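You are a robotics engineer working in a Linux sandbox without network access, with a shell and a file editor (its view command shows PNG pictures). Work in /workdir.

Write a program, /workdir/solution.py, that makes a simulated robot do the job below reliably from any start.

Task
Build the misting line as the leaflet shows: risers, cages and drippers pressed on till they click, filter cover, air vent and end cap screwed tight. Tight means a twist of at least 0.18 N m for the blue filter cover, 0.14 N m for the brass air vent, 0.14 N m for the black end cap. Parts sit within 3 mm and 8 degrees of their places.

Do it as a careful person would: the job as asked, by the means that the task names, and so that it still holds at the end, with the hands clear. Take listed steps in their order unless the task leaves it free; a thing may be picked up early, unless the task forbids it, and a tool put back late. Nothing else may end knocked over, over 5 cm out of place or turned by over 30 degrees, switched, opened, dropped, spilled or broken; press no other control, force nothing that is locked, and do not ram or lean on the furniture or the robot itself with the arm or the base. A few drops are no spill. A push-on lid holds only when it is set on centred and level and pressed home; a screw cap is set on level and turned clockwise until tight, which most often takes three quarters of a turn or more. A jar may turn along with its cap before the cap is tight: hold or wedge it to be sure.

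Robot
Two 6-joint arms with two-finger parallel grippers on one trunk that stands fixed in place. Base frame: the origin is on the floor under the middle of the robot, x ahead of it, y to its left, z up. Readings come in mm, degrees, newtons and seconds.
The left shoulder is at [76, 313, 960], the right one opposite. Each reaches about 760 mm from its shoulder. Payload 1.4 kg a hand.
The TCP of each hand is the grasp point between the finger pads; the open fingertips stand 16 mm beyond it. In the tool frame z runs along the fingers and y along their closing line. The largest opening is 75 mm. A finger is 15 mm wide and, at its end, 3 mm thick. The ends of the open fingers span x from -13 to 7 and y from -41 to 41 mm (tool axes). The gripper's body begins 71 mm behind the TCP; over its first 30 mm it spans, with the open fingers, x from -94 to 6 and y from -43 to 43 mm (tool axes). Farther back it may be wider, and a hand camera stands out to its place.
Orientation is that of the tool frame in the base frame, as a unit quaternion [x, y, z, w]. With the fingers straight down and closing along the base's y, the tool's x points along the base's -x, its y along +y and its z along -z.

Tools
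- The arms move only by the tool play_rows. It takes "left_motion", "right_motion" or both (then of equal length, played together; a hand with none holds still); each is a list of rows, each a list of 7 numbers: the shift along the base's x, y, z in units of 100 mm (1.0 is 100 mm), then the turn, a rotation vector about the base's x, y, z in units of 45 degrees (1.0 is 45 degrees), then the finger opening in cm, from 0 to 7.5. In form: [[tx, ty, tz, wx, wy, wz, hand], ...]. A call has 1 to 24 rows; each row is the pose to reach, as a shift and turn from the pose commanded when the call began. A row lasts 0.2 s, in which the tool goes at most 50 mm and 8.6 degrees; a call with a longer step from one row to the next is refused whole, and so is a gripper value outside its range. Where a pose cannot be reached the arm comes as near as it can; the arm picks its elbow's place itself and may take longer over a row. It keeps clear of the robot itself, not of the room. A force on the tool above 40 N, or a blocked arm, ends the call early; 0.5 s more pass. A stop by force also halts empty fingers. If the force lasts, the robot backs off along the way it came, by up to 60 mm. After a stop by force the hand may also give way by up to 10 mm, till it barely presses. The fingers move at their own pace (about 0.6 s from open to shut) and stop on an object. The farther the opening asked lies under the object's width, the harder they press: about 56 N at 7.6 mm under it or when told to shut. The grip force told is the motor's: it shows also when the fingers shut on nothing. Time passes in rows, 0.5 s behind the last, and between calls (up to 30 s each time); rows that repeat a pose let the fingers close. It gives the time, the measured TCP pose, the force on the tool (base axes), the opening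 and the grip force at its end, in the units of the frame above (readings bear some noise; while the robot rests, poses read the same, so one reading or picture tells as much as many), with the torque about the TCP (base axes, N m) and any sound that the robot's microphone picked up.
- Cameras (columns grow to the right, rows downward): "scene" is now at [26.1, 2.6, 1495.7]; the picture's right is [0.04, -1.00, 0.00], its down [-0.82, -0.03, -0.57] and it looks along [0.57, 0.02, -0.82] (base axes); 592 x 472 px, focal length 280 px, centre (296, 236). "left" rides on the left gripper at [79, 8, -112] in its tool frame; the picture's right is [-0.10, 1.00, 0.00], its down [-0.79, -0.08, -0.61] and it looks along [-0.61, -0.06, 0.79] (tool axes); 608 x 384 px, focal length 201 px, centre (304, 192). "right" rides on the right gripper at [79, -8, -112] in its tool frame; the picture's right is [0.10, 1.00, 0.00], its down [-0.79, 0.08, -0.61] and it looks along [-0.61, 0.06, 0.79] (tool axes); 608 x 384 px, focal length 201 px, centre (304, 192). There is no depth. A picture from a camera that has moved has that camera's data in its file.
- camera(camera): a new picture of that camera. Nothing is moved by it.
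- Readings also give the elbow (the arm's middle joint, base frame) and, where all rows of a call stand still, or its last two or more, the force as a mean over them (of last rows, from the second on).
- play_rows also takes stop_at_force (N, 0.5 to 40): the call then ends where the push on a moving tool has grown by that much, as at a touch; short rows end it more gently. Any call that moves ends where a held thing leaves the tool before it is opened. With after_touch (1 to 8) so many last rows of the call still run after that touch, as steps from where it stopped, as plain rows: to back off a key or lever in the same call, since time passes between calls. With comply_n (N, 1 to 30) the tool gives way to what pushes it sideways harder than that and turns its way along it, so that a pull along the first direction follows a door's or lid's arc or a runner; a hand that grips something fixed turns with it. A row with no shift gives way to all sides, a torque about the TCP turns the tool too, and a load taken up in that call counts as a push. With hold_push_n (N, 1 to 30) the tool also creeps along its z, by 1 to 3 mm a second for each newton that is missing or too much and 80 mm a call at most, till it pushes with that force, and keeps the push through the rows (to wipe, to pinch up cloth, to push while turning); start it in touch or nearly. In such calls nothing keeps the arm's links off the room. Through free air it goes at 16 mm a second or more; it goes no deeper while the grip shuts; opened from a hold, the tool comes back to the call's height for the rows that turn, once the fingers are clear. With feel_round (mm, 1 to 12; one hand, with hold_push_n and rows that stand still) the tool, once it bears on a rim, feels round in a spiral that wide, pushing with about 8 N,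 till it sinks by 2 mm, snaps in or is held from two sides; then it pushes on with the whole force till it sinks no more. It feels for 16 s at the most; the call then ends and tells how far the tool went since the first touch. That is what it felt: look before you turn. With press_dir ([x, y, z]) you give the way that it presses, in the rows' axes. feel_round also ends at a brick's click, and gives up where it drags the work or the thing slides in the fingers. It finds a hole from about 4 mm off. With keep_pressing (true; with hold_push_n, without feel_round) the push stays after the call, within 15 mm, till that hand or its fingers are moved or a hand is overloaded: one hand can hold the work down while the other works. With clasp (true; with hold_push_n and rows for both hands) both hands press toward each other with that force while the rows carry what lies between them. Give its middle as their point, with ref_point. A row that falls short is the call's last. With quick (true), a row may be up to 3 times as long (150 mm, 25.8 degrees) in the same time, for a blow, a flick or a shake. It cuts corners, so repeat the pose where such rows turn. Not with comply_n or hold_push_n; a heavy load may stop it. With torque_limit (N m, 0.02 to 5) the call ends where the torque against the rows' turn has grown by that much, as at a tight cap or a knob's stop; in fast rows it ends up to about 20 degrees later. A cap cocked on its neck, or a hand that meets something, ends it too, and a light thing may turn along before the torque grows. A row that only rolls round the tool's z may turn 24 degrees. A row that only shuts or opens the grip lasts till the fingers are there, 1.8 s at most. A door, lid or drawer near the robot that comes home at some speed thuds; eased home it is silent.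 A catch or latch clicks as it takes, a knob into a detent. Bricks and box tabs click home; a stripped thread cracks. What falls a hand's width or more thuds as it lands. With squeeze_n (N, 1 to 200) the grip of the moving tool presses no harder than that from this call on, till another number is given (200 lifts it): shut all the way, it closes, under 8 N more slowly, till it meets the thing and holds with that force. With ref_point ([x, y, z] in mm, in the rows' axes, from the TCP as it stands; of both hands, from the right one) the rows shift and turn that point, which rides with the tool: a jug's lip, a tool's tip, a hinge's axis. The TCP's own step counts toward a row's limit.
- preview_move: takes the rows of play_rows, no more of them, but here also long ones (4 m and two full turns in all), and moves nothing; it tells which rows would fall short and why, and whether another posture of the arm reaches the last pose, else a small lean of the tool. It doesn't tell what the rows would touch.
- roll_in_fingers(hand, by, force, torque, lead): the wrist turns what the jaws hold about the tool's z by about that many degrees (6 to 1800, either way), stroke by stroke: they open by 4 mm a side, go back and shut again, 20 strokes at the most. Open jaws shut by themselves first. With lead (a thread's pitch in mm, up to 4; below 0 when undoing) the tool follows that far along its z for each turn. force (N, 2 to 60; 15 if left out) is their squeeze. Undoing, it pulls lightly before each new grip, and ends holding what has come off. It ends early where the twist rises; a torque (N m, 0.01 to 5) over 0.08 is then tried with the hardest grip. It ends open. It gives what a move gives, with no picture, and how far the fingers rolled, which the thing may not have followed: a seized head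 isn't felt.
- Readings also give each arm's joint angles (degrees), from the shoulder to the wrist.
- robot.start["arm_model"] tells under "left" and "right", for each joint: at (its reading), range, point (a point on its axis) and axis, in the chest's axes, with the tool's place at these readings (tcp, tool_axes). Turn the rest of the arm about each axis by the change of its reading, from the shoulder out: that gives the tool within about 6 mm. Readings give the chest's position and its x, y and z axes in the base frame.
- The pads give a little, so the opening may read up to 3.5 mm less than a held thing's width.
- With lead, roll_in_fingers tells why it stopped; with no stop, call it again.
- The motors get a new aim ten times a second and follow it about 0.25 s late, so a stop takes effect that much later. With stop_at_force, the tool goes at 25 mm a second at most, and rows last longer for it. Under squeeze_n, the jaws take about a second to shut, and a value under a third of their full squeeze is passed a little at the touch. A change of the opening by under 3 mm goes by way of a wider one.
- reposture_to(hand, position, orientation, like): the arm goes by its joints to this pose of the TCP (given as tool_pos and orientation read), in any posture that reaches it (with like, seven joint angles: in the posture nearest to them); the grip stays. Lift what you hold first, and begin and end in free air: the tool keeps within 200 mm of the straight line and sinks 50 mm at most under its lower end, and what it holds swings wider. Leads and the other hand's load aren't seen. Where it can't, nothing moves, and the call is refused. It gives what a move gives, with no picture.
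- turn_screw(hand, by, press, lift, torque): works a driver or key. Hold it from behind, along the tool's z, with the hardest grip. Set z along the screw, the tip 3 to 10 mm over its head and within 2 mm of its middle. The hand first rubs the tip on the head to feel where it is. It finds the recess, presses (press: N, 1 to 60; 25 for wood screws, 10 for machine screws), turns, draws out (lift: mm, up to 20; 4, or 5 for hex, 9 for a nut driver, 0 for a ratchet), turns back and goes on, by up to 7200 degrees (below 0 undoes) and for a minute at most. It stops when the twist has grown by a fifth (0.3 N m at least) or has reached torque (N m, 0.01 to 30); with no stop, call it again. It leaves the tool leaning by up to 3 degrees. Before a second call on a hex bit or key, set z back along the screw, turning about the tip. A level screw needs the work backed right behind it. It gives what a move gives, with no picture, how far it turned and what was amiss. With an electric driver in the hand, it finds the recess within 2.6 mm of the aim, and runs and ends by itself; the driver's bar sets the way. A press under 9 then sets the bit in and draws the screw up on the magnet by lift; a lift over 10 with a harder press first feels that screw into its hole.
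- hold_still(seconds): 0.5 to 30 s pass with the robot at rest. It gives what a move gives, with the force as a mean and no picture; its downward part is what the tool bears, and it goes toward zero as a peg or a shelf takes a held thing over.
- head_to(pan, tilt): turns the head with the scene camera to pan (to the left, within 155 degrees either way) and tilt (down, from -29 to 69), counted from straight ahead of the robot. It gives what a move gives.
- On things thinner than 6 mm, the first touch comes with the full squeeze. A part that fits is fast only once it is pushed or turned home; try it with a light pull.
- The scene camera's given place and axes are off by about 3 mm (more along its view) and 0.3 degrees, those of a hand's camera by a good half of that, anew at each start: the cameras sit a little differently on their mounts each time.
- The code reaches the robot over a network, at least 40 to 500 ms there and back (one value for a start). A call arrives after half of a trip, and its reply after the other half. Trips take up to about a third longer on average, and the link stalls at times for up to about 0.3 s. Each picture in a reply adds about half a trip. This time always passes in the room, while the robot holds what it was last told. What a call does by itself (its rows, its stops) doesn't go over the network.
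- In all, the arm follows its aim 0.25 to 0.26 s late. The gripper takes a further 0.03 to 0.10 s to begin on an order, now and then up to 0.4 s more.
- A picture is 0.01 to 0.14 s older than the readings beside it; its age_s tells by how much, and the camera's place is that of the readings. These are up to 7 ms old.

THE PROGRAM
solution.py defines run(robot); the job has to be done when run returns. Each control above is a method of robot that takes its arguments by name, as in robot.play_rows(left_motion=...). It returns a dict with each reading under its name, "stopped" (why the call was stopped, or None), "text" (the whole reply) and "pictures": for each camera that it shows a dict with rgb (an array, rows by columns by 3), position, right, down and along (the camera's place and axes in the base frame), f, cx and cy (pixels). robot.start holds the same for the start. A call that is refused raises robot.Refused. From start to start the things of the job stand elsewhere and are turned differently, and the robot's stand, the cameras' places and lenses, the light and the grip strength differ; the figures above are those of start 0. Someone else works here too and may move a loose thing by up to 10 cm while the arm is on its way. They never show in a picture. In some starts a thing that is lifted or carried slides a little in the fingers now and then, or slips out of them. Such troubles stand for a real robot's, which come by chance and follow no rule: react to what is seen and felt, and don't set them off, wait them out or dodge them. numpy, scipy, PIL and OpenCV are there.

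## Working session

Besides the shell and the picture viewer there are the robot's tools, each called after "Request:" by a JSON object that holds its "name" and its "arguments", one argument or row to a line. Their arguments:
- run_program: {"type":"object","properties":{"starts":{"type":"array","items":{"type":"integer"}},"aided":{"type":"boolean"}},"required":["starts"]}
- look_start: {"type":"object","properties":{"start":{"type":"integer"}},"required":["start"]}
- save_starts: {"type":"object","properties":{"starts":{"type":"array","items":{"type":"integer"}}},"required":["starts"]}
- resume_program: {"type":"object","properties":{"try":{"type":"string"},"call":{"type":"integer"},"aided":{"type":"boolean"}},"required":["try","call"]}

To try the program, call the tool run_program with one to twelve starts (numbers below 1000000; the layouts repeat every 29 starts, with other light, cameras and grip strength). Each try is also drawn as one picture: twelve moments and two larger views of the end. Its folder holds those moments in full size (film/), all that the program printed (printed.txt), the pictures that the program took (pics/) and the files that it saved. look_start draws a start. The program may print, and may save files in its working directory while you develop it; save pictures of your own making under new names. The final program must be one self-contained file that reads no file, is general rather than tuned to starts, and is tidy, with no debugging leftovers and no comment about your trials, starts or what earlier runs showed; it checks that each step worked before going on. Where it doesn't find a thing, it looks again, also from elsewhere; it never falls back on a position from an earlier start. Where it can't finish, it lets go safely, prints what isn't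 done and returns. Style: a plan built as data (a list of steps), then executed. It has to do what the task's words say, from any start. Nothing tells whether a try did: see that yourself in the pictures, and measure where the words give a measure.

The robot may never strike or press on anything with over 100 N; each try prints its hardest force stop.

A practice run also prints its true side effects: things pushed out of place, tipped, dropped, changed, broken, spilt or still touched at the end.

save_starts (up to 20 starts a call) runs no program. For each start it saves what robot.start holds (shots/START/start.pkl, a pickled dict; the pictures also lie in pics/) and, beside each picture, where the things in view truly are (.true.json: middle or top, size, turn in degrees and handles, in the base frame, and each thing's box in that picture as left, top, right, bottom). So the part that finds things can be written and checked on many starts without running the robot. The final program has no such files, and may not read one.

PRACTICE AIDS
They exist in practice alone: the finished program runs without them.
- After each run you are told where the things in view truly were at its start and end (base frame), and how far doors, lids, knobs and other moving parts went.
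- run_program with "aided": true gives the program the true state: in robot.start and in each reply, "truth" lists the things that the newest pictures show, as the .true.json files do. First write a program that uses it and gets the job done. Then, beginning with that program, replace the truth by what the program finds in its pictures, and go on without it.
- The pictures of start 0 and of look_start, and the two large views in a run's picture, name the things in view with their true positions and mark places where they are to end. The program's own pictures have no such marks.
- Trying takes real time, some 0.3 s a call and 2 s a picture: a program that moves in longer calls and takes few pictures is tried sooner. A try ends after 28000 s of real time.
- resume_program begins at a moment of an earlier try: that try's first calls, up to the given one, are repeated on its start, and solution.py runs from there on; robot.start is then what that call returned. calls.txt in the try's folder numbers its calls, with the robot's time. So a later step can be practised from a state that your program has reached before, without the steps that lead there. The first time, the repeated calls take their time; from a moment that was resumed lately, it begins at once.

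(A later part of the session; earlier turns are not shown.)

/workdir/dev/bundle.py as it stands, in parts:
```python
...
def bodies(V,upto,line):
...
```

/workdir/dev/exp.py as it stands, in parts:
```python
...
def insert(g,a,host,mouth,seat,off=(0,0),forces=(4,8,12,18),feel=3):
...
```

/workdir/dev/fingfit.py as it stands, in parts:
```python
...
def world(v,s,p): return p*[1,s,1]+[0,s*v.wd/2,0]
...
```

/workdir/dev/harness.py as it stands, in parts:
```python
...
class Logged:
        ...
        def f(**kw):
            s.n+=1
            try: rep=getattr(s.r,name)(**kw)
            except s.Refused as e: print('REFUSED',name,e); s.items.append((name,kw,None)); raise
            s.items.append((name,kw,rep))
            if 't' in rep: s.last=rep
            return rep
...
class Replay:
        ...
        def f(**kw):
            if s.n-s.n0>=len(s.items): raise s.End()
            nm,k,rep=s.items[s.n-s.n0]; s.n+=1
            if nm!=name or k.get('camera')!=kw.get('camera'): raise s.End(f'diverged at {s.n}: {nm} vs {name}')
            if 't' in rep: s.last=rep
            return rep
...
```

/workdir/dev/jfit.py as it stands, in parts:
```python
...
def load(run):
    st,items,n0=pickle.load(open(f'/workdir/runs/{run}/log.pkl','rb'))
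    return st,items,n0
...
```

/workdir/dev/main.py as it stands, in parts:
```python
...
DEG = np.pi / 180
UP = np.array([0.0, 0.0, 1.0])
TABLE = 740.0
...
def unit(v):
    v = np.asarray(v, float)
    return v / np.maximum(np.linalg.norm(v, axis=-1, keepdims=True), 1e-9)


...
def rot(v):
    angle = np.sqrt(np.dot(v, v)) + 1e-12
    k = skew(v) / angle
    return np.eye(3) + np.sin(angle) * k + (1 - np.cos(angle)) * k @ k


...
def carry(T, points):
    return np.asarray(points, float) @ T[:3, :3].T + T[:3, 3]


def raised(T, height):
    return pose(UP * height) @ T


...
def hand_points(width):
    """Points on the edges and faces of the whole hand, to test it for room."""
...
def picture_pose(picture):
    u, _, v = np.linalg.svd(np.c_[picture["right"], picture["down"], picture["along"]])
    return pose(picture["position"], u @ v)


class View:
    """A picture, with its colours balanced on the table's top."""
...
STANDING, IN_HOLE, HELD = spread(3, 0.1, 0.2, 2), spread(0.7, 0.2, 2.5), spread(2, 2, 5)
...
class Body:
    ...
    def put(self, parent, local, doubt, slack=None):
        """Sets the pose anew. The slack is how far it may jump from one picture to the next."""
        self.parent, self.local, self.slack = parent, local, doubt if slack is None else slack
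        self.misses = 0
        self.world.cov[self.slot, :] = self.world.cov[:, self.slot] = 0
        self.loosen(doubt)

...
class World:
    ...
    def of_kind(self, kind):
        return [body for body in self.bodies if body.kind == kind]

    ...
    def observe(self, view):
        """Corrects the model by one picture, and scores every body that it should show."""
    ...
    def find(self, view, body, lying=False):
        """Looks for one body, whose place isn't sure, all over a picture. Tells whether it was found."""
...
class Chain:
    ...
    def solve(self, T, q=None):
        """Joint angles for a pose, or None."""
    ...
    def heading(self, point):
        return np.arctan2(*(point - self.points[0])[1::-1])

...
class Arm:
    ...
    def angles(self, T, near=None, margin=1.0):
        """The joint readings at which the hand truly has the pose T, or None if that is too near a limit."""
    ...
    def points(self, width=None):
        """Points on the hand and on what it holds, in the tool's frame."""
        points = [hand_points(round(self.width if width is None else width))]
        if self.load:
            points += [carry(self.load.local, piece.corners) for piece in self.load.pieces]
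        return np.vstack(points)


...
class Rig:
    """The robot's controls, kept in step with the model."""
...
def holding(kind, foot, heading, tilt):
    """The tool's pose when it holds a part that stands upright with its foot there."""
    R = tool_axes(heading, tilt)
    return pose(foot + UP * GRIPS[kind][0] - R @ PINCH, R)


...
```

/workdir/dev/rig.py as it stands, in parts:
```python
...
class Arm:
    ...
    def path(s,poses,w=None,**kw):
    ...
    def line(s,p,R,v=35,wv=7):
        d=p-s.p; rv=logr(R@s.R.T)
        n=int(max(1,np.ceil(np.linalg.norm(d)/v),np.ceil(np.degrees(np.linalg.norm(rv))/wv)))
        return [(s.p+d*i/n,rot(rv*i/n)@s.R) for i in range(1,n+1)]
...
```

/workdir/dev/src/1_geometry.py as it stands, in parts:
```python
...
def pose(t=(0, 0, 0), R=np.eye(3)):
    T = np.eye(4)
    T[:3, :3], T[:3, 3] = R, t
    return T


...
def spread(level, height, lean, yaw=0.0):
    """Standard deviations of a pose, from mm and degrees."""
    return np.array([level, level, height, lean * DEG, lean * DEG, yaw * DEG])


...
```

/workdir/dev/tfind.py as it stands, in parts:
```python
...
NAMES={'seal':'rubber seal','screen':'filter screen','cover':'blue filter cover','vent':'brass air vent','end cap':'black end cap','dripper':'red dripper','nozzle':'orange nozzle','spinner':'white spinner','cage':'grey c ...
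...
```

```bash
cd /workdir/dev; cat src/7_handling.py exp.py harness.py ov.py rep.py build.sh ../tmp/lg.py tsurvey.py
```

```text
# ---------------------------------------------------------------- picking and placing

Way = namedtuple("Way", "cost arm tilt start end")      # the hand's headings at both ends of a carry
SWINGS = np.radians([0, 12, -12, 25, -25, 40, -40, 55, -55, 70, -70, 90, -90])
TILTS = np.radians([35, 40, 30, 45, 25, 50, 55, 20, 60, 65, 70])


def holding(kind, foot, heading, tilt):
    """The tool's pose when it holds a part that stands upright with its foot there."""
    R = tool_axes(heading, tilt)
    return pose(foot + UP * GRIPS[kind][0] - R @ PINCH, R)


class Handler(Rig):
    """Picks parts up and brings them to places."""

    def ease(self, arm, T, width, ignore, rise=40):
        """How awkward it is to come straight down to a pose: 0 at best, None if it can't be done."""
        q = arm.angles(T)
        top = None if q is None else arm.angles(raised(T, rise), q)
        if top is None:
            return None
        points, share = hand_points(round(width)), 1.5
        need = np.minimum(0.2 + 0.12 * np.linalg.norm(points - PINCH - points * [0, 1, 0], axis=1), 11)
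        for height in (0, 12, 30, 55, 85):
            share = min(share, (self.world.room(carry(raised(T, height), points), ignore) / need).min())
            if share < 0.5:
                return None
        return 1.5 - share + max(0.0, 40 - min(q[2], top[2]) / DEG) / 50

    def stance(self, arm, part, foot, tilt, gape, rise=40):
        """The cost and the heading of the best way to hold the part at a place, or None."""
        best = None
        for swing in SWINGS:
            heading, cost = arm.chain.heading(foot) + swing, 0.25 * abs(swing)
            if best and cost > best[0]:
                break
            awkward = self.ease(arm, holding(part.kind, foot, heading, tilt), GRIPS[part.kind][1] + gape, [part], rise)
            if awkward is not None and (not best or cost + awkward < best[0]):
                best = (cost + awkward, heading)
        return best

    def way(self, part, source, ending, arms=None):
        """The best Way to carry a part; ending(arm, tilt) gives the cost and the heading at the far end."""
        best = None
        for tilt, arm in itertools.product(TILTS, arms or self.arms):
            cost = 0.6 * abs(tilt - TILTS[0])
            if best and cost > best.cost:
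                continue
            end = ending(arm, tilt)
            start = end and self.stance(arm, part, source, tilt, 13)
            if start and (not best or cost + start[0] + end[0] < best.cost):
                best = Way(cost + start[0] + end[0], arm, tilt, start[1], end[1])
        return best

    def pick(self, part, way):
        arm, (pinch, width) = way.arm, GRIPS[part.kind]

        def target(height=0.0):
            return raised(holding(part.kind, part.pose[:3, 3], way.start, way.tilt), height)

        self.clear_for(arm)
        above = height_of(part.kind) - pinch + 22
        self.travel(arm, target(above + 6), width + 13)
        planned = part.pose[:3, 3]
        self.look(arm)
        if (part.score or 0) < 0.42 or np.linalg.norm(part.pose[:3, 3] - planned) > 8:
            raise Trouble(f"the {part.kind} isn't where it was")
        self.settle(arm, target(above), 1.5, 5)
        self.move(arm, target(7), 12)
        self.settle(arm, target(1), 1.0, 1.5)
        self.look(arm)
        if (part.score or 0) < 0.42:
            self.move(arm, target(above))
            raise Trouble(f"the {part.kind} isn't between the fingers")
        self.settle(arm, target(), 0.8, 0.9)
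        local, holder = inverse(arm.pose) @ part.pose, part.parent
        local = pose(local[:3, 3], aiming(local[:3, 2], unit(local[:3, 2] * [1, 0, 1])) @ local[:3, :3])
        local[1, 3] = 0
        reply = self.grip(arm, 0, 200)
        print('  grip', part.kind, arm.width, reply[arm.side+'_gripper_force'], gap(arm.pose, target())[:3], part.score)
        part.put(arm, self.about_pinch(part, local), spread(0.7, 0.6, 1.5), HELD)
        arm.load = part
        if holder:
            holder.loosen(spread(1.5, 0, 0, 1))
        self.move(arm, raised(arm.pose, 24 if holder else 18), 8)
        before = part.local
        self.look(arm)
        print('  lifted', part.score, arm.width, gap(before, part.local) * [1, 1, 1, 57, 57, 57])

    @staticmethod
    def about_pinch(part, local):
        return local

    @staticmethod
    def bringing(arm, foot, heading):
        """The tool's pose that sets what it holds upright with its foot there."""
        local = arm.load.local
        R = tool_axes(heading, 0)
        R = aiming(R @ local[:3, 2], UP) @ R
        return pose(foot - R @ local[:3, 3], R)

    def approach(self, arm, host, mouth, heading, clear=0):
        """Brings the held part right over a mouth, given in the frame of its host."""
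        def target(height):
            return self.bringing(arm, carry(host.pose, mouth) + UP * height, heading)

        self.travel(arm, target(clear + 24))
        self.look(arm)
        print('  over', arm.load.score, host.score)
        self.move(arm, target(clear + 9), 10)
        self.settle(arm, target(clear + 4), 0.8, 1.5)
        self.look(arm)
        print('  near', arm.load.score, host.score, gap(arm.pose, target(clear + 4)) * [1, 1, 1, 57, 57, 57])
        self.settle(arm, target(clear + 3), 0.4, 1.5)

    def release(self, arm, gape=9):
        self.grip(arm, GRIPS[arm.load.kind][1] + gape, 200)
        arm.load = None


from harness import *
from main import *
def rel(g,arm,host,at,tag,rep=None,p=None):
    p=p or arm.load
    T=inverse(host.pose)@p.pose
    print(f'  [{g.robot.n}] {tag}: foot',(T[:3,3]-at).round(2),'lean',np.degrees(T[:2,2]).round(1),'w',arm.width,'F',arm.force,'T',arm.torque,*([f'sc {p.score or 0:.2f} {host.score or 0:.2f}'] if rep is None else [f't={rep["t"]}',rep['stopped'],extra(rep)]))
def fetch(g,part,host,mouth,seat,clear=0,tilts=None):
    foot=carry(host.pose,seat); t0=time.time()
    if tilts is not None: main.TILTS=np.radians(tilts)
    way=g.way(part,part.pose[:3,3],lambda arm,tilt:g.stance(arm,part,foot,tilt,9))
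    print(part.kind,way.arm.side,round(way.cost,2),np.degrees(way[2:]),f'{time.time()-t0:.1f}s')
    g.pick(part,way); g.approach(way.arm,host,mouth,way.end,clear); rel(g,way.arm,host,seat,'ready'); snapshot(g,part.kind+' ready')
    g.heading=way.end
    return way.arm
def push(g,arm,n,rows=10,**kw):
    return g.send(arm,[np.zeros(6)]*rows,hold_push_n=n,press_dir=[0,0,-1],**kw)
def relax(g,arm):
    for _ in range(3):
        if arm.force[2]<3: break
        g.send(arm,[np.r_[arm.force*[0,0,1.3]*s,0,0,0] for s in (.3,.6,.9,1)])
def leave(g,arm,host,seat,doubt=spread(1,3,2)):
    p=arm.load; T=inverse(host.pose)@p.pose; relax(g,arm); rel(g,arm,host,seat,'relaxed'); g.release(arm); p.put(host,pose([seat[0],seat[1],T[2,3]],T[:3,:3]),doubt); p.fitted=True
    g.settle(arm,raised(arm.pose,height_of(p.kind)-GRIPS[p.kind][0]+25),3,4); g.look(arm)
    print(f'  [{g.robot.n}] left',p.kind,p.score,p.local[:3,3],np.degrees(p.local[:2,2])); snapshot(g,p.kind+' done')
def leave(g,arm,host,seat,doubt=spread(1,3,2)):
    p=arm.load; g.relax(arm); T=inverse(host.pose)@p.pose; rel(g,arm,host,seat,'relaxed',g.robot.last); g.release(arm); print('   released',extra(g.robot.last)); p.put(host,pose([seat[0],seat[1],T[2,3]],T[:3,:3]),doubt); p.fitted=True
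    t=raised(arm.pose,height_of(p.kind)-GRIPS[p.kind][0]+25); g.move(arm,t,10); print('   lift error',gap(t,arm.pose)[:3],extra(g.robot.last)); g.look(arm)
    print(f'  [{g.robot.n}] left',p.kind,p.score,p.local[:3,3],np.degrees(p.local[:2,2])); snapshot(g,p.kind+' done')
def depth(arm,host,seat): return (inverse(host.pose)@arm.load.pose)[2,3]-seat[2]
def insert(g,a,host,mouth,seat,off=(0,0),forces=(4,8,12,18),feel=3):
    tgt=lambda h,o=off: g.bringing(a,carry(host.pose,np.r_[seat[:2],h])+np.r_[o,0],g.heading)
    if any(off): g.settle(a,tgt(mouth+3),.5,1.5); rel(g,a,host,seat,'offset')
    rel(g,a,host,seat,'down',g.move(a,raised(a.pose,-7),3))
    if depth(a,host,seat)>mouth-seat[2]-2.5: rel(g,a,host,seat,'down',g.move(a,raised(a.pose,-5),3))
    if depth(a,host,seat)>mouth-seat[2]-3:
        rel(g,a,host,seat,'feel',push(g,a,8,4,feel_round=feel)); g.look(a); rel(g,a,host,seat,'seen')
    for n in forces:
        if 'snap' in g.robot.last['text']: break
        rel(g,a,host,seat,f'push {n}',push(g,a,n,10))
    g.look(a); rel(g,a,host,seat,'seen')
    leave(g,a,host,seat)
def fix(g):
    for a in g.arms:
        if not hasattr(a,'lead'): a.lead=np.zeros(6)
        a.fingers.pieces,a.rest=hand_shape(a.width)
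    for b in g.world.bodies: b.pieces=SHAPES[b.kind]
    return g
_look=Rig.look
def look(self,arm=None):
    if isinstance(self.robot,Logged): snapshot(self,None)
    return _look(self,arm)
Rig.look=look
def screwtest(g,a,M,x,strokes=16,speed=5,top=2.2):
    r=g.robot; p=a.load; seat=[x,0,50]; axis=carry(M.pose,seat); wd=GRIPS[p.kind][1]
    z=p.pose[2,3]; h0=heading_of(a.pose); base=lambda: g.bringing(a,np.r_[axis[:2],z],h0); T0=base()
    ok=[d for d in range(-120,121,5) if g.ease(a,swung(T0,axis,d*DEG),wd+8,[p],8) is not None]; print(ok)
    lo=hi=0
    while lo-5 in ok and lo>-60: lo-=5
    while hi+5 in ok and hi<60: hi+=5
    total=0; d0=0
    for stroke in range(strokes):
        h=heading_of(a.pose); T0=base()
        path=a.along(a.here(),[swung(T0,axis,(d0+(lo-d0)*s)*DEG) for s in eased((d0-lo)/speed)])
        rep=g.follow(a,path,lead=0,torque_limit=.25,**(dict(hold_push_n=3,press_dir=[0,0,-1]) if stroke==0 else {}))
        t=(h-heading_of(a.pose))/DEG; total+=t; z-=t/180; rel(g,a,M,seat,f'turn {total:.0f}',rep)
        if rep['stopped']:
            snapshot(g,'tight')
            for k in range(25):
                h=heading_of(a.pose); T=a.pose; st=gap(T,swung(T,axis,-2*DEG)); rep=g.send(a,[st*.5,st,st,st,st]); total+=(h-heading_of(a.pose))/DEG
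                print(f'   +{2*k+2} total {total:.1f} T',a.torque,'F',a.force,rep['stopped'],extra(rep))
                if abs(a.torque[2])>top or 'heard' in rep['text']: break
            return
        g.relax(a); g.grip(a,wd+8); T0=base(); d0=hi
        g.follow(a,a.along(a.here(),[swung(T0,axis,(lo+(hi-lo)*s)*DEG) for s in eased((hi-lo)/7)]))
        g.settle(a,swung(T0,axis,hi*DEG),1,2); e=gap(swung(T0,axis,hi*DEG),a.pose)[:3]; g.grip(a,0); print('      regrip',e,a.width)
"""dev only: logs calls, saves states"""
import sys,pickle,time,os,traceback,re
sys.path.insert(0,'/workdir/dev')
import numpy as np
np.set_printoptions(suppress=True,linewidth=200,precision=2,legacy='1.25')
import main
class Logged:
    def __init__(s,robot,n=0): s.r=robot; s.start=robot.start; s.Refused=robot.Refused; s.items=[]; s.n=n; s.n0=n; s.last=robot.start
    def __getattr__(s,name):
        def f(**kw):
            s.n+=1
            try: rep=getattr(s.r,name)(**kw)
            except s.Refused as e: print('REFUSED',name,e); s.items.append((name,kw,None)); raise
            s.items.append((name,kw,rep))
            if 't' in rep: s.last=rep
            return rep
        return f
    def save(s): pickle.dump((s.start,s.items,s.n0),open('log.pkl','wb'))
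def snapshot(obj,tag=''):
    r=obj.robot; obj.robot=None; os.makedirs('state',exist_ok=True)
    try: pickle.dump(obj,open(f'state/{r.n}.pkl','wb'))
    finally: obj.robot=r
    if tag is not None: print(f'## state {r.n} {tag} t={r.last["t"]}')
def restore(robot,run,n):
    obj=pickle.load(open(f'/workdir/runs/{run}/state/{n}.pkl','rb')); obj.robot=Logged(robot,n); return obj
KEYS=('t:','left_','right_','chest','head pan','left joints','right joints','taken')
def extra(rep): return " | ".join(l for l in rep["text"].split("\n") if l and not l.startswith(KEYS+("stops so far","stopped in")))
class Replay:
    """feeds logged replies back"""
    class Refused(Exception): pass
    class End(Exception): pass
    def __init__(s,run,n=None):
        s.start,s.items,s.n0=pickle.load(open(f'/workdir/runs/{run}/log.pkl','rb')); s.n=s.n0 if n is None else n; s.last=s.start
    def __getattr__(s,name):
        def f(**kw):
            if s.n-s.n0>=len(s.items): raise s.End()
            nm,k,rep=s.items[s.n-s.n0]; s.n+=1
            if nm!=name or k.get('camera')!=kw.get('camera'): raise s.End(f'diverged at {s.n}: {nm} vs {name}')
            if 't' in rep: s.last=rep
            return rep
        return f
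"""ov.py RUN half n n n : overlays of looks (call numbers), centred on the fingertips"""
import sys; sys.path.insert(0,'/workdir/dev')
from exp import *
from tfind import draw
from PIL import Image
def seen(run,n,R=None):
    g=fix(pickle.load(open(f'/workdir/runs/{run}/state/{n-1}.pkl','rb'))); g.robot=R or Replay(run); g.robot.n=n-1
    cam=g.robot.items[n-1-g.robot.n0][1]['camera']; arm={'left':g.arms[0],'right':g.arms[1]}.get(cam)
    return g,arm,g.look(arm)
def looks(run):
    R=Replay(run); return [R.n0+i+1 for i,it in enumerate(R.items) if it[0]=='camera']
if __name__=='__main__':
    run,half=sys.argv[1],int(sys.argv[2]); ims=[]; R=Replay(run); size=390
    if len(sys.argv)==3: print(looks(run)); sys.exit()
    for n in map(int,sys.argv[3:]):
        g,arm,v=seen(run,n,R)
        c=v.project(carry(arm.pose,PINCH)[None])[0][0] if arm else np.array([296,236.]); h=half
        c=np.clip(c,h,v.corner-h) if h<190 else np.array([304,192]); sc=size/2/h
        crop=[c[0]-h,max(c[1]-h,0),c[0]+h,c[1]+h]
        raw=cv2.resize(np.clip(v.rgb,0,255).astype(np.uint8),None,fx=sc,fy=sc,interpolation=cv2.INTER_CUBIC)[int(crop[1]*sc):int(crop[3]*sc),int(crop[0]*sc):int(crop[2]*sc)]
        if arm: raw=raw[::-1,::-1]
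        pair=[cv2.resize(np.ascontiguousarray(i),(size,size)) for i in(raw,draw(g.world,v,sc,crop))]
        cv2.putText(pair[0],str(n),(3,14),0,.5,(255,255,0)); ims.append(np.hstack(pair))
        print(n,' '.join(f'{b.kind}:{b.score:.2f}' for b in [a.fingers for a in g.arms]+g.world.bodies if b.score is not None))
    if len(ims)%2: ims.append(0*ims[0])
    Image.fromarray(np.vstack([np.hstack(ims[i:i+2]) for i in range(0,len(ims),2)])).save('/workdir/tmp/a.png')
"""usage in python: from rep import rep, between"""
import glob
def _f(old):
    hits=[f for f in sorted(glob.glob('/workdir/dev/src/*.py')) if old in open(f).read()]
    assert len(hits)==1 and open(hits[0]).read().count(old)==1,(hits,old[:70]); return hits[0]
def rep(old,new):
    f=_f(old); s=open(f).read(); open(f,'w').write(s.replace(old,new))
def between(a,b,new):
    f=_f(a); s=open(f).read(); i=s.index(a); j=s.index(b,i+len(a)) if b else len(s); open(f,'w').write(s[:i]+new+s[j:])
#!/bin/bash
cd /workdir/dev; cat src/[0-9]*.py > main.py
import sys,pickle
sys.path.insert(0,'/workdir/dev')
from harness import *
run,a,b=sys.argv[1],int(sys.argv[2]),int(sys.argv[3])
st,items,n0=pickle.load(open(f'/workdir/runs/{run}/log.pkl','rb'))
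for i,(nm,kw,rep) in enumerate(items):
    n=n0+i+1
    if a<=n<=b and nm!='camera':
        side='left' if 'left_motion' in kw or kw.get('hand')=='left' else 'right'
        rows=kw.get(side+'_motion')
        print(n,nm,side,{k:v for k,v in kw.items() if 'motion' not in k}, 'rows',len(rows or []), (np.array(rows[-1])*[100,100,100,45,45,45,10]) if rows else '')
        if len(sys.argv)>4 and rows: print(np.array(rows)*[100,100,100,45,45,45,10])
        if rep: print('    ',rep[side+'_tool_pos'],'w',rep[side+'_width'],'F',rep[side+'_force'],rep['stopped'],extra(rep))
from harness import *
from tfind import *
run=sys.argv[1]; r=Replay(run); g=Rig(r); ims=[]; k=int(run.split('start')[1])%29
truth=[t for c in('scene','left','right') for t in json.load(open(f'/workdir/shots/{k}/pics/000_{c}.true.json'))['things']]
for nm,kw,rep in r.items:
    if nm=='camera':
        r.n+=0; t0=time.time(); v=g.look({'left':g.arms[0],'right':g.arms[1]}.get(kw['camera'])); t1=time.time()
        sc=' '.join(f'{b.kind[:3]}{b.score*100:.0f}' for b in g.world.bodies if b.score is not None)
        old=[b for b in g.world.bodies if b.known and not b.misses]
        g.recognise(v); print(r.n,kw['camera'],f'{t1-t0:.1f}s {time.time()-t1:.1f}s',sc,'\n    new',[(b.kind,*b.pose[:2,3].round().astype(int),round(b.best,2)) for b in g.world.bodies if b.known and b not in old and b.parent is None],'missing',[b.kind for b in g.world.bodies if not b.known])
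        ims.append(draw(g.world,v,2)[100:768,:1184] if kw['camera']!='scene' else draw(g.world,v,2)[50:718,:1184])
    elif nm=='head_to': g.turn_head(**kw)
    else: g.call(nm,**kw)
if len(ims)%2: ims.append(0*ims[0])
im=Image.fromarray(np.vstack([np.hstack(ims[i:i+2]) for i in range(0,len(ims),2)])); im.resize((im.width*3//4,im.height*3//4),Image.LANCZOS).save('/workdir/tmp/a.png')
```

View /workdir/start0/pics/000_scene.png

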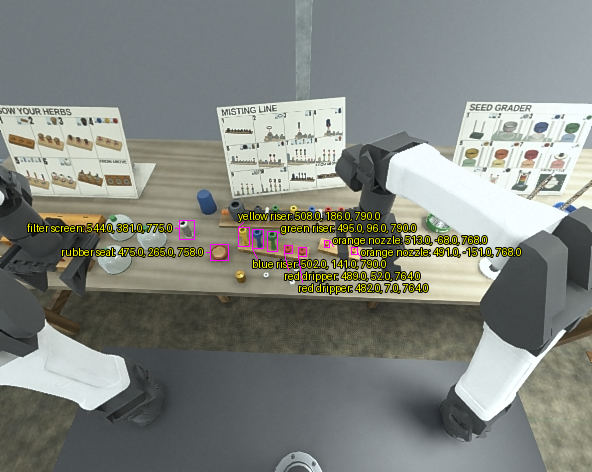

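```bash
cd /workdir; for d in runs/0*; do n=$(wc -l < $d/calls.txt); echo "$d calls=$n birth=$(stat -c %w $d | cut -c12-19) end=$(stat -c %y $d/calls.txt | cut -c12-19) $(tail -1 $d/calls.txt | cut -c1-60)"; done; du -sh runs; df -h /workdir | tail -1; cat runs/020_start6/printed.txt | cut -c1-260
```

```text
runs/002_start1 calls= birth=00:04:58 end= 
runs/004_start1 calls=40 birth=00:10:42 end=00:00:00 40 45.0 s camera
runs/005_start22 calls=104 birth=00:14:42 end=00:00:00 104 111.2 s camera
runs/005_start6 calls=104 birth=00:14:44 end=00:00:00 104 90.9 s camera
runs/006_start6 calls=139 birth=00:25:48 end=00:00:00 139 158.3 s play_rows
runs/007_start19 calls=17 birth=00:47:35 end=00:00:00 17 42.2 s camera
runs/007_start4 calls=17 birth=00:47:34 end=00:00:00 17 41.1 s camera
runs/007_start6 calls= birth=00:47:35 end= 
runs/008_start6 calls=51 birth=00:51:03 end=00:00:00 51 95.7 s play_rows
runs/009_start6 calls=17 birth=01:07:44 end=00:00:00 17 43.4 s camera
runs/010_start6 calls=102 birth=01:08:54 end=00:00:00 102 165.6 s camera
runs/011_start6 calls=234 birth=01:12:34 end=00:00:00 234 295.5 s play_rows
runs/012_start6 calls=150 birth=01:18:28 end=00:00:00 150 239.3 s play_rows
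runs/013_start6 calls=328 birth=01:22:04 end=00:00:00 328 495.4 s camera
runs/014_start6 calls=206 birth=01:27:25 end=00:00:00 206 302.1 s play_rows
runs/015_start6 calls=442 birth=01:30:04 end=00:00:00 442 674.6 s play_rows
runs/016_start6 calls=451 birth=01:38:54 end=00:00:00 451 589.7 s play_rows
runs/017_start6 calls=567 birth=01:44:44 end=00:00:00 567 900.3 s play_rows
runs/018_start6 calls=538 birth=01:53:32 end=00:00:00 538 893.5 s play_rows
runs/019_start6 calls=517 birth=02:00:26 end=00:00:00 517 855.4 s camera
runs/020_start6 calls=116 birth=02:07:42 end=00:00:00 116 235.4 s play_rows
430M	runs
/dev/vda        252G  2.7G   79G   4% /
vent left 0.0 [ 35.   -18.95 -14.21] 0.1s
  grip vent 25.7 52.9 [-0.14  0.1   0.43] 0.5945463890642364
  lifted 0.5821982908470195 25.7 [-0.17 -0.03 -0.09  0.02  0.64 -0.02]
  over 0.5381576471888818 0.643537680357276
  near 0.561066531185401 0.6501070722821262 [ 0.76 -0.74  2.05  0.08  0.04 -0.01]
  [48] ready: foot [ 0.11  0.33 15.71] lean [-0.1 -0.3] w 25.7 F [0.5 0.6 0.1] T [ 0.03 -0.01  0.  ] sc 0.56 0.65
## state 48 vent ready t=95.5
  [49] push: foot [ 0.27  0.95 12.15] lean [-0.1 -0.5] w 25.7 F [-2.9  0.5  1.9] T [0.   0.04 0.  ] t=98.3 None 
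  [51] seen: foot [-0.24 -0.78 10.74] lean [-0.3 -0.4] w 25.7 F [ 1.8 -0.7 -0.8] T [-0.04  0.04 -0.02] sc 0.56 0.64
## state 51 vent on t=99.2
[-55, -50, -45, -40, -35, -30, -25, -20, -15, -10, -5, 0, 5, 10, 15, 20, 25, 30, 35, 40, 45, 50, 55]
  [52] turn 54: foot [1.54 1.44 7.27] lean [-0.4 -0.5] w 25.4 F [-7.3  0.8  2.1] T [-0.07 -0.06  0.  ] t=103.8 None 
      regrip [ 0.63 -0.24 -1.1 ] 24.8
  [59] turn 166: foot [-0.52  1.53  8.23] lean [ 0.5 -0.8] w 24.8 F [-3.5 -1.6 -0.7] T [-0.07 -0.21  0.08] t=121.8 None 
      regrip [-0.51  0.77 -1.49] 25.4
  [66] turn 276: foot [-0.56  1.97  8.75] lean [ 0.3 -0.6] w 25.1 F [ 3.8 -0.9 -2. ] T [-0.03 -0.01  0.06] t=138.4 None 
      regrip [ 0.29 -0.03 -1.18] 25.7
  [73] turn 386: foot [0.24 1.35 6.96] lean [ 0.  -0.8] w 25.4 F [-1.3  0.2 -0.9] T [-0.15  0.11  0.04] t=155.2 None 
      regrip [-0.55  0.19 -0.67] 24.8
  [81] turn 496: foot [-1.14  1.41  6.64] lean [ 0.2 -0.4] w 24.8 F [-1.4 -0.3 -2.2] T [-0.05  0.12  0.01] t=173.8 None 
      regrip [ 0.37  0.76 -0.84] 25.7
  [89] turn 606: foot [-1.06  1.82  5.29] lean [ 0.6 -1. ] w 25.4 F [ 3.  -0.4  1. ] T [0.03 0.11 0.01] t=192.5 stopped in row 1 (left hand): the torque grew by the amount asked; the commanded pose is now the measured one 
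## state 89 tight t=192.5
   +2 total 607.6 T [ 0.   -0.03  0.  ] F [-0.7 -0.3  0. ] None 
   +4 total 609.2 T [0.02 0.16 0.08] F [ 0.5 -0.3 -0.5] None 
   +6 total 610.0 T [-0.05  0.25  0.07] F [ 0.5 -0.3 -0.8] None left hand out of reach, approached as far as the arm can: row 3 (row 3: the arm can't take that pose from this posture; short by 3.0 mm and 1.0 degrees)
   +8 total 611.4 T [0.   0.48 0.03] F [ 4.  -1.5  0.5] None 
   +10 total 612.9 T [-0.06  0.41  0.04] F [ 2.  -0.9 -0.3] None left hand out of reach, approached as far as the arm can: row 3 (row 3: the arm can't take that pose from this posture; short by 3.0 mm and 1.0 degrees)
   +12 total 614.1 T [-0.05  0.8   0.06] F [ 5.3 -1.7 -0.3] None 
   +14 total 615.2 T [0.02 1.19 0.07] F [ 4.8 -2.4 -0.1] None left hand out of reach, approached as far as the arm can: row 4 (row 4: the arm can't take that pose from this posture; short by 3.0 mm and 0.0 degrees)
   +16 total 616.8 T [-0.08  1.37  0.08] F [ 7.3 -1.6  0.1] None 
   +18 total 618.1 T [0.   1.59 0.11] F [ 6.8 -1.7 -0.8] None left hand out of reach, approached as far as the arm can: row 5 (row 5: the arm can't take that pose from this posture; short by 4.0 mm and 0.0 degrees)
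   +20 total 619.5 T [-0.03  1.59  0.12] F [ 8.8 -2.6  0.1] None left hand out of reach, approached as far as the arm can: row 4 (row 4: the arm can't take that pose from this posture; short by 3.0 mm and 0.0 degrees)
   +22 total 621.6 T [-0.05  1.65  0.16] F [10.1 -2.9 -1.2] None left hand out of reach, approached as far as the arm can: row 5 (row 5: the arm can't take that pose from this posture; short by 3.0 mm and 0.0 degrees)
   +24 total 622.7 T [0.03 1.65 0.12] F [10.2 -3.9  0.1] None left hand out of reach, approached as far as the arm can: row 4 (row 4: the arm can't take that pose from this posture; short by 3.0 mm and 0.0 degrees)
   +26 total 624.8 T [0.11 1.69 0.14] F [10.9 -3.8 -0.1] None left hand out of reach, approached as far as the arm can: row 4 (row 4: the arm can't take that pose from this posture; short by 3.0 mm and 0.0 degrees)
   +28 total 626.6 T [0.12 1.63 0.11] F [10.2 -3.7 -0.6] None 
   +30 total 628.0 T [0.16 1.67 0.15] F [11.5 -3.1  0.2] None left hand out of reach, approached as far as the arm can: row 4 (row 4: the arm can't take that pose from this posture; short by 3.0 mm and 0.0 degrees)
   +32 total 629.9 T [0.2  1.6  0.14] F [11.5 -4.3  0.4] None left hand out of reach, approached as far as the arm can: row 5 (row 5: the arm can't take that pose from this posture; short by 3.0 mm and 0.0 degrees)
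   +34 total 631.5 T [0.28 1.72 0.15] F [12.9 -3.5  1.2] None left hand out of reach, approached as far as the arm can: row 4 (row 4: the arm can't take that pose from this posture; short by 3.0 mm and 0.0 degrees)
   +36 total 633.2 T [0.31 1.72 0.13] F [12.5 -3.6 -0.5] None left hand out of reach, approached as far as the arm can: row 4 (row 4: joint 4 at its end (1 is at the shoulder); short by 3.0 mm and 0.0 degrees)
   +38 total 634.9 T [0.35 1.56 0.13] F [11.1 -4.  -0.8] None left hand out of reach, approached as far as the arm can: row 4 (row 4: joint 4 at its end (1 is at the shoulder); short by 3.0 mm and 1.0 degrees)
   +40 total 637.0 T [0.42 1.49 0.12] F [11.4 -3.2  0.4] None 
   +42 total 639.4 T [0.44 1.38 0.17] F [11.9 -4.7  0.6] None 
   +44 total 641.7 T [0.48 1.35 0.15] F [11.6 -4.5  0.2] None 
   +46 total 643.8 T [0.59 1.2  0.12] F [11.  -3.7 -0.5] None 
   +48 total 644.6 T [0.57 1.32 0.15] F [12.2 -4.   0.8] None left hand out of reach, approached as far as the arm can: row 2 (row 2: joint 4 at its end (1 is at the shoulder); short by 3.0 mm and 2.0 degrees)
   +50 total 645.7 T [0.71 1.41 0.13] F [12.9 -4.5  0.8] None 
  [115] relaxed: foot [-1.93  8.23  5.05] lean [ -1.5 -16.8] w 30.2 F [ 3.3 -1.7 -0.1] T [0.35 0.81 0.07] t=233.9 None 
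   released 
Traceback (most recent call last):
  File "solution.py", line 9, in run
    screwtest(g,a,M,x,24,5,1.0); leave(g,a,M,seat)
                                 ~~~~~^^^^^^^^^^^^
  File "/workdir/dev/exp.py", line 27, in leave
    t=raised(arm.pose,height_of(p.kind)-GRIPS[p.kind][0]+25); g.move(arm,t,10); print('   lift error',gap(t,arm.pose)[:3],extra(g.robot.last)); g.look(arm)
                                                              ~~~~~~^^^^^^^^^^
  File "/workdir/dev/main.py", line 1012, in move
    return self.follow(arm, arm.straight(arm.here(), target, speed, margin=0.1), opening, **options)
           ~~~~~~~~~~~^^^^^^^^^^^^^^^^^^^^^^^^^^^^^^^^^^^^^^^^^^^^^^^^^^^^^^^^^^^^^^^^^^^^^^^^^^^^^^
  File "/workdir/dev/main.py", line 991, in follow
    raise Trouble("out of reach")
main.Trouble: out of reachbash: runs/002_start1/calls.txt: No such file or directory
stat: cannot statx 'runs/002_start1/calls.txt': No such file or directory
tail: cannot open 'runs/002_start1/calls.txt' for reading: No such file or directory
bash: runs/007_start6/calls.txt: No such file or directory
stat: cannot statx 'runs/007_start6/calls.txt': No such file or directory
tail: cannot open 'runs/007_start6/calls.txt' for reading: No such file or directory
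```

```bash
cd /workdir; cat dev/tfind.py; ls runs/020_start6 runs/020_start6/state; python3 - <<'E'
import json
t=json.load(open('shots/0/pics/000_scene.true.json'))
for x in t['things']: print(x)
E
```

```text
import sys,pickle,json,time
from main import *
from PIL import Image
np.set_printoptions(suppress=True,linewidth=160,precision=2)
KINDS=["manifold","leaflet","riser block","nozzle block","seal stand","seal","green riser","yellow riser","blue riser"]+["dripper"]*2+["nozzle"]*3+["cover","vent","screen","end cap"]+["cage"]*3+["spinner"]*3
NAMES={'seal':'rubber seal','screen':'filter screen','cover':'blue filter cover','vent':'brass air vent','end cap':'black end cap','dripper':'red dripper','nozzle':'orange nozzle','spinner':'white spinner','cage':'grey cage'}
def draw(w,v,scale=3,crop=None):
    im=cv2.resize(np.clip(v.rgb,0,255).astype(np.uint8),None,fx=scale,fy=scale,interpolation=cv2.INTER_CUBIC)
    for b,l,H in w.sights(v):
        off,q=v.match(l,l.uv,1.5)
        for uv,o,qq in zip(l.uv,off,q):
            x,y=((uv+.5)*scale-.5).round().astype(int); im[y:y+2,x:x+2]=(0,255,0) if qq>.3 and abs(o)<.7 else (255,0,255)
    if crop is not None: im=im[int(crop[1]*scale):int(crop[3]*scale),int(crop[0]*scale):int(crop[2]*scale)]
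    return np.ascontiguousarray(im[::-1,::-1]) if v.camera.parent else im
def compare(w,truth):
    out=[]
    for b in w.bodies:
        ts=[t for t in truth if t['name']==NAMES.get(b.kind,b.kind)]
        if not b.known: out.append(f'{b.kind}:NONE'); continue
        if not ts: continue
        d=min(np.linalg.norm(b.pose[:2,3]-t['centre'][:2]) for t in ts)
        if d>(9 if b.kind!="leaflet" else 20): out.append(f"{b.kind}:{d:.0f}({b.score or 0:.2f},{getattr(b,'best',0):.2f})")
    return ' '.join(out)
if __name__=='__main__':
    ims=[]
    for k in map(int,sys.argv[1:]):
        st=pickle.load(open(f'/workdir/shots/{k}/start.pkl','rb')); t0=time.time()
        truth=[t for c in('scene','left','right') for t in json.load(open(f'/workdir/shots/{k}/pics/000_{c}.true.json'))['things']]
        w=World(); L,R=Arm(w,st,'left'),Arm(w,st,'right'); head=Body(w,'camera'); head.put(None,picture_pose(st['pictures']['scene']),spread(2,3,.3,.3))
        v=View(st['pictures']['scene'],head)
        for b in w.bodies:
            if b.parent is None: w.find(v,b)
        t1=time.time(); w.observe(v)
        print(k,f'{t1-t0:.1f}s {time.time()-t1:.1f}s',w.line.pose[:2,3] if w.line.known else None,compare(w,truth),"|"," ".join(f"{b.best:.2f}" for b in w.bodies[:15]))
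        c=v.project(np.array([[560,0,760.]]))[0][0]; ims.append(draw(w,v,3,[c[0]-145,c[1]-100,c[0]-145+290,c[1]+50])[:449,:869])
    if len(ims)%2==0: Image.fromarray(np.vstack([np.hstack(ims[i:i+2]) for i in range(0,min(len(ims),6),2)])).save('/workdir/tmp/a.png')
runs/020_start6:
calls.txt
film
film.png
log.pkl
pics
printed.txt
solution.py
state

runs/020_start6/state:
19.pkl
25.pkl
34.pkl
37.pkl
43.pkl
48.pkl
50.pkl
51.pkl
89.pkl
{'name': 'orange nozzle', 'centre': [513.0, -68.0, 768.0], 'size': [16.0, 16.0, 28.0], 'yaw': -105.0, 'tilt': 0, 'foot_top_z': [754.0, 782.0], 'box': [324, 240, 329, 247]}
{'name': 'white spinner', 'centre': [406.0, 112.0, 745.0], 'size': [16.0, 15.0, 10.0], 'yaw': -91.0, 'tilt': 0, 'foot_top_z': [740.0, 750.0]}
{'name': 'orange nozzle', 'centre': [502.0, -110.0, 768.0], 'size': [16.0, 16.0, 28.0], 'yaw': -105.0, 'tilt': 0, 'foot_top_z': [754.0, 782.0]}
{'name': 'white spinner', 'centre': [388.0, 33.0, 745.0], 'size': [16.0, 15.0, 10.0], 'yaw': -104.0, 'tilt': 0, 'foot_top_z': [740.0, 750.0]}
{'name': 'orange nozzle', 'centre': [491.0, -151.0, 768.0], 'size': [16.0, 16.0, 28.0], 'yaw': -105.0, 'tilt': 0, 'foot_top_z': [754.0, 782.0], 'box': [351, 247, 357, 254]}
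{'name': 'white spinner', 'centre': [430.0, 24.0, 745.0], 'size': [16.0, 15.0, 10.0], 'yaw': -83.0, 'tilt': 0, 'foot_top_z': [740.0, 750.0]}
{'name': 'filter screen', 'centre': [544.0, 381.0, 775.0], 'size': [25.0, 25.0, 70.0], 'yaw': -108.0, 'tilt': 0, 'foot_top_z': [740.0, 810.0], 'box': [179, 220, 194, 239]}
{'name': 'rubber seal', 'centre': [475.0, 265.0, 758.0], 'size': [54.0, 54.0, 5.0], 'yaw': -81.0, 'tilt': 0, 'foot_top_z': [756.0, 761.0], 'box': [210, 244, 228, 260]}
{'name': 'green riser', 'centre': [495.0, 96.0, 790.0], 'size': [30.0, 30.0, 88.0], 'yaw': -98.0, 'tilt': 0, 'foot_top_z': [746.0, 834.0], 'box': [267, 231, 277, 251]}
{'name': 'grey cage', 'centre': [418.0, -250.0, 761.0], 'size': [30.0, 30.0, 43.0], 'yaw': -77.0, 'tilt': 0, 'foot_top_z': [740.0, 783.0]}
{'name': 'yellow riser', 'centre': [508.0, 186.0, 790.0], 'size': [30.0, 30.0, 88.0], 'yaw': -98.0, 'tilt': 0, 'foot_top_z': [746.0, 834.0], 'box': [238, 227, 249, 246]}
{'name': 'grey cage', 'centre': [585.0, -282.0, 761.0], 'size': [30.0, 30.0, 43.0], 'yaw': -56.0, 'tilt': 0, 'foot_top_z': [740.0, 783.0]}
{'name': 'blue riser', 'centre': [502.0, 141.0, 790.0], 'size': [30.0, 30.0, 88.0], 'yaw': -98.0, 'tilt': 0, 'foot_top_z': [746.0, 834.0], 'box': [252, 229, 263, 248]}
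{'name': 'grey cage', 'centre': [664.0, -252.0, 761.0], 'size': [30.0, 30.0, 43.0], 'yaw': -77.0, 'tilt': 0, 'foot_top_z': [740.0, 783.0]}
{'name': 'red dripper', 'centre': [489.0, 52.0, 764.0], 'size': [24.0, 24.0, 36.0], 'yaw': -98.0, 'tilt': 0, 'foot_top_z': [746.0, 782.0], 'box': [284, 245, 292, 253]}
{'name': 'red dripper', 'centre': [482.0, 7.0, 764.0], 'size': [24.0, 24.0, 36.0], 'yaw': -98.0, 'tilt': 0, 'foot_top_z': [746.0, 782.0], 'box': [298, 247, 306, 256]}
```

```bash
cd /workdir/dev; cat > mkworlds.py <<'E'
"""offline worlds for planner tests: start pictures + truth"""
from tfind import *
import os
os.makedirs('/workdir/tmp/worlds',exist_ok=True)
class Fake:
    def __init__(s,st): s.start=st
for k in map(int,sys.argv[1:]):
    st=pickle.load(open(f'/workdir/shots/{k}/start.pkl','rb'))
    truth=[]
    for c in('scene','left','right'):
        for t in json.load(open(f'/workdir/shots/{k}/pics/000_{c}.true.json'))['things']:
            if not any(u['name']==t['name'] and u['centre']==t['centre'] for u in truth): truth.append(t)
    g=Rig(Fake(st)); w=g.world; g.head.put(None,picture_pose(st['pictures']['scene']),spread(2,3,.3,.3))
    v=View(st['pictures']['scene'],g.head)
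    for b in w.bodies[:5]: w.find(v,b)
    w.observe(v)
    for b in w.bodies[5:]:
        if b.parent is None and b.kind in('cover','vent','end cap'): w.find(v,b)
    for kind in ('screen','cage','spinner','cover','vent','end cap'):
        for b,t in zip(w.of_kind(kind),[t for t in truth if t['name']==NAMES[kind]]): b.put(None,pose([*t['centre'][:2],TABLE]),STANDING)
    T={t['name']:np.array(t['centre']) for t in truth}
    if 'rubber seal' in T: w.of_kind('seal stand')[0].put(None,pose([*T['rubber seal'][:2],TABLE]),STANDING)
    if 'green riser' in T and 'yellow riser' in T:
        d=T['green riser']-T['yellow riser']; w.of_kind('riser block')[0].put(None,pose([*T['green riser'][:2],TABLE],rot(UP*np.arctan2(d[1],d[0]))),STANDING)
    n=sorted([t['centre'] for t in truth if t['name']=='orange nozzle'],key=lambda c:c[1])
    if len(n)==3:
        d=np.subtract(n[0],n[2]); w.of_kind('nozzle block')[0].put(None,pose([*n[1][:2],TABLE],rot(UP*np.arctan2(d[1],d[0]))),STANDING)
    g.robot=None; pickle.dump(g,open(f'/workdir/tmp/worlds/{k}.pkl','wb'))
    print(k,[b.kind for b in w.bodies if not b.known],w.line.pose[:2,3].round() if w.line.known else None,*[(b.kind,*b.pose[:2,3].round().astype(int).tolist()) for b in w.bodies if b.known and b.kind in('cover','vent','end cap','screen')],flush=True)
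E
./build.sh; (OMP_NUM_THREADS=1 python3 mkworlds.py $(seq 0 2 28) > ../tmp/o1 2>&1 &  OMP_NUM_THREADS=1 python3 mkworlds.py $(seq 1 2 27) > ../tmp/o2 2>&1; wait); cat ../tmp/o1 ../tmp/o2 | sort -n | tr -d "'"; python3 - <<'E'
import pickle,numpy as np
st=pickle.load(open('/workdir/shots/0/start.pkl','rb'))
m=st['arm_model']['right']
for k in m: print(k,m[k])
E
```

```text
0 [] [623. 222.] (cover, 662, 333) (vent, 392, 178) (screen, 544, 381) (end cap, 405, -59)
1 [] [625. 228.] (cover, 606, 341) (vent, 442, 249) (screen, 489, 341) (end cap, 400, -58)
2 [cover] [633. 230.] (vent, 407, 154) (screen, 552, 381) (end cap, 443, -94)
3 [] [626. 189.] (cover, 763, 292) (vent, 422, 130) (screen, 644, 332) (end cap, 439, -115)
4 [vent] [630. 229.] (cover, 685, 382) (screen, 570, 262) (end cap, 398, -71)
5 [] [624. 229.] (cover, 686, 332) (vent, 389, 165) (screen, 551, 232) (end cap, 420, -75)
6 [] [626. 228.] (cover, 708, 318) (vent, 463, 160) (screen, 525, 232) (end cap, 384, -63)
7 [cover] [627. 225.] (vent, 400, 163) (screen, 558, 321) (end cap, 425, -96)
8 [] [622. 286.] (cover, 629, 395) (vent, 380, 101) (screen, 488, 338) (end cap, 387, -28)
9 [leaflet, cover, vent] [624. 230.] (screen, 432, 290) (end cap, 428, -149)
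10 [cage, end cap, spinner] [624. 231.] (cover, 676, 380) (vent, 414, 158) (screen, 545, 328)
11 [cover] [630. 227.] (vent, 403, 131) (screen, 533, 218) (end cap, 769, -247)
12 [] [575. 177.] (cover, 608, 291) (vent, 365, 181) (screen, 437, 282) (end cap, 362, -110)
13 [cover] [625. 233.] (vent, 424, 244) (screen, 534, 362) (end cap, 390, -74)
14 [] [626. 229.] (cover, 762, 297) (vent, 415, 192) (screen, 463, 361) (end cap, 421, -65)
15 [] [628. 229.] (cover, 609, 328) (vent, 436, 142) (screen, 498, 313) (end cap, 436, -66)
16 [cover] [624. 235.] (vent, 436, 153) (screen, 506, 335) (end cap, 418, -91)
17 [cover] [623. 236.] (vent, 394, 204) (screen, 604, 378) (end cap, 389, -113)
18 [] [628. 233.] (cover, 641, 380) (vent, 433, 178) (screen, 545, 369) (end cap, 405, -67)
19 [] [630. 227.] (cover, 658, 323) (vent, 404, 211) (screen, 433, 324) (end cap, 718, -304)
20 [] [618. 225.] (cover, 593, 373) (vent, 422, 175) (screen, 493, 331) (end cap, 411, -142)
21 [cover, vent, end cap] [576. 177.] (screen, 369, 263)
22 [vent] [624. 228.] (cover, 680, 319) (screen, 413, 229) (end cap, 414, -67)
23 [cage] [624. 227.] (cover, 689, 313) (vent, 468, 61) (screen, 555, 304) (end cap, 415, -154)
24 [cover] [622. 231.] (vent, 434, 172) (screen, 574, 309) (end cap, 391, -97)
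25 [cover] [632. 232.] (vent, 460, 154) (screen, 559, 288) (end cap, 409, -93)
26 [cover] [624. 233.] (vent, 408, 195) (screen, 566, 297) (end cap, 429, -123)
27 [cover, vent] [627. 231.] (screen, 550, 301) (end cap, 454, -99)
28 [] [627. 237.] (cover, 700, 338) (vent, 423, 172) (screen, 413, 216) (end cap, 447, -150)
at [31.44, 16.45, 0.0, 84.54, 78.88, 89.64, 31.31]
range [[-148.0, 173.0], [-88.0, 118.0], [0.0, 0.0], [2.0, 175.0], [-88.0, 88.0], [2.0, 178.0], [-118.0, 118.0]]
point [[60.0, -300.0, -40.9], [77.1, -289.5, 0.0], [77.1, -289.5, 0.0], [140.8, -250.6, 253.2], [355.8, -119.1, 265.4], [389.6, -98.5, 191.5], [355.9, -118.8, 156.1]]
axis [[0.0, 0.0, 1.0], [-0.5216, 0.8532, 0.0], [0.0, 0.0, 0.0], [-0.5216, 0.8532, 0.0], [-0.5216, 0.8532, 0.0], [-0.8532, -0.5216, -0.0023], [-0.0013, 0.0065, -1.0]]
slides [False, False, False, False, False, False, False]
tcp [311.7, -118.1, 25.1]
tool_axes [[-1.0, -0.0022, 0.0013], [-0.0022, 1.0, 0.0065], [-0.0013, 0.0065, -1.0]]
```

```bash
cd /workdir/dev; cat > ../tmp/far.py <<'E'
import sys; sys.path.insert(0,'/workdir/dev')
from harness import *
from main import *
for k in range(29):
    g=pickle.load(open(f'/workdir/tmp/worlds/{k}.pkl','rb')); a=g.arms[1]
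    c=max([b for b in g.world.of_kind('cage') if b.known],key=lambda b:b.pose[0,3]); f=c.pose[:3,3]
    out=[]
    for mg in (1,0.3,0.1):
        for pz in (33,39):
            ts=[t for t in range(20,90) if a.angles(raised(holding('cage',f,a.chain.heading(f),t*DEG),pz-33),margin=mg) is not None]
            out.append(ts[0] if ts else None)
    if out[0] is None or out[0]>45: print(k,f[:2],a.chain.points[0],out)
for t in range(55,80,3):
    print(t,[round((carry(raised(holding('cage',np.zeros(3),0,t*DEG),pz-33),hand_points(42)))[:,2].min(),1) for pz in(33,36,39)])
E
python3 ../tmp/far.py
```

```text
2 [ 780. -279.] [  59.88 -299.92  919.1 ] [57, 57, 57, 57, 57, 57]
4 [ 784. -182.] [  59.88 -299.92  919.  ] [61, 61, 61, 61, 61, 61]
11 [ 766. -244.] [  59.88 -299.82  919.2 ] [53, 53, 53, 53, 53, 53]
15 [ 787. -171.] [  59.88 -299.92  919.1 ] [63, 63, 63, 63, 63, 63]
25 [ 751. -239.] [  60.  -300.1  918.9] [49, 49, 49, 49, 49, 49]
27 [ 751. -197.] [  60.  -300.1  919.3] [50, 50, 50, 50, 50, 50]
55 [27.9, 30.9, 33.9]
58 [19.0, 22.0, 25.0]
61 [10.2, 13.2, 16.2]
64 [1.4, 4.4, 7.4]
67 [-7.3, -4.3, -1.3]
70 [-15.9, -12.9, -9.9]
73 [-24.3, -21.3, -18.3]
76 [-32.6, -29.6, -26.6]
79 [-40.7, -37.7, -34.7]
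```

```bash
cd /workdir/dev; cat > ../tmp/far.py <<'E'
import sys; sys.path.insert(0,'/workdir/dev')
from harness import *
from main import *
g=pickle.load(open(f'/workdir/tmp/worlds/15.pkl','rb')); a=g.arms[1]
c=max([b for b in g.world.of_kind('cage') if b.known],key=lambda b:b.pose[0,3]); f=c.pose[:3,3]
print(a.chain.span, a.chain.points)
for t in (60,63,66,70):
  q=None
  for back in (60,30,20,10,5,0,-5,-10,-15):
    T=raised(holding('cage',f-back*unit((f-a.chain.points[0])*[1,1,0]),a.chain.heading(f),t*DEG),6)
    q1=a.chain.solve(T,q); q0=a.chain.solve(T)
    if back<=20: print(t,back,None if q1 is None else np.degrees(q1),q0 is not None)
    if q1 is not None: q=q1
E
python3 ../tmp/far.py
```

```text
516.2166884594044 [[  59.88 -299.92  919.1 ]
 [  76.98 -289.53  960.  ]
 [ 139.2  -251.86 1213.8 ]
 [ 354.75 -121.44 1225.4 ]
 [ 388.66 -100.96 1151.5 ]
 [ 354.75 -121.14 1116.1 ]]
60 20 [10.08 78.69 40.22  1.09 90.01 -0.  ] True
60 10 [10.08 84.89 27.47  7.65 90.01 -0.  ] True
60 5 None False
60 0 None False
60 -5 None False
60 -10 None False
60 -15 None False
63 20 [10.08 76.56 47.13 -6.7  90.01 -0.  ] True
63 10 [10.08 80.83 38.28 -2.1  90.01 -0.  ] True
63 5 [10.08 83.7  32.33  0.97 90.01 -0.  ] True
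63 0 [10.08 88.12 23.23  5.65 90.01 -0.  ] True
63 -5 None False
63 -10 None False
63 -15 None False
66 20 [ 10.08  75.36  52.32 -13.69  90.01  -0.  ] True
66 10 [10.08 78.88 44.94 -9.82 90.01 -0.  ] True
66 5 [10.08 81.   40.5  -7.5  90.01 -0.  ] True
66 0 [10.08 83.55 35.2  -4.75 90.01 -0.  ] True
66 -5 [10.08 86.97 28.12 -1.08 90.01 -0.  ] True
66 -10 None False
66 -15 None False
70 20 [ 10.08  74.73  57.52 -22.25  90.01  -0.  ] True
70 10 [ 10.08  77.7   51.16 -18.86  90.01  -0.  ] True
70 5 [ 10.08  79.4   47.54 -16.94  90.01  -0.  ] True
70 0 [ 10.08  81.31  43.51 -14.82  90.01  -0.  ] True
70 -5 [ 10.08  83.53  38.85 -12.37  90.01  -0.  ] True
70 -10 [10.08 86.26 33.13 -9.39 90.01 -0.  ] True
70 -15 [10.08 90.3  24.75 -5.05 90.01 -0.  ] True
```

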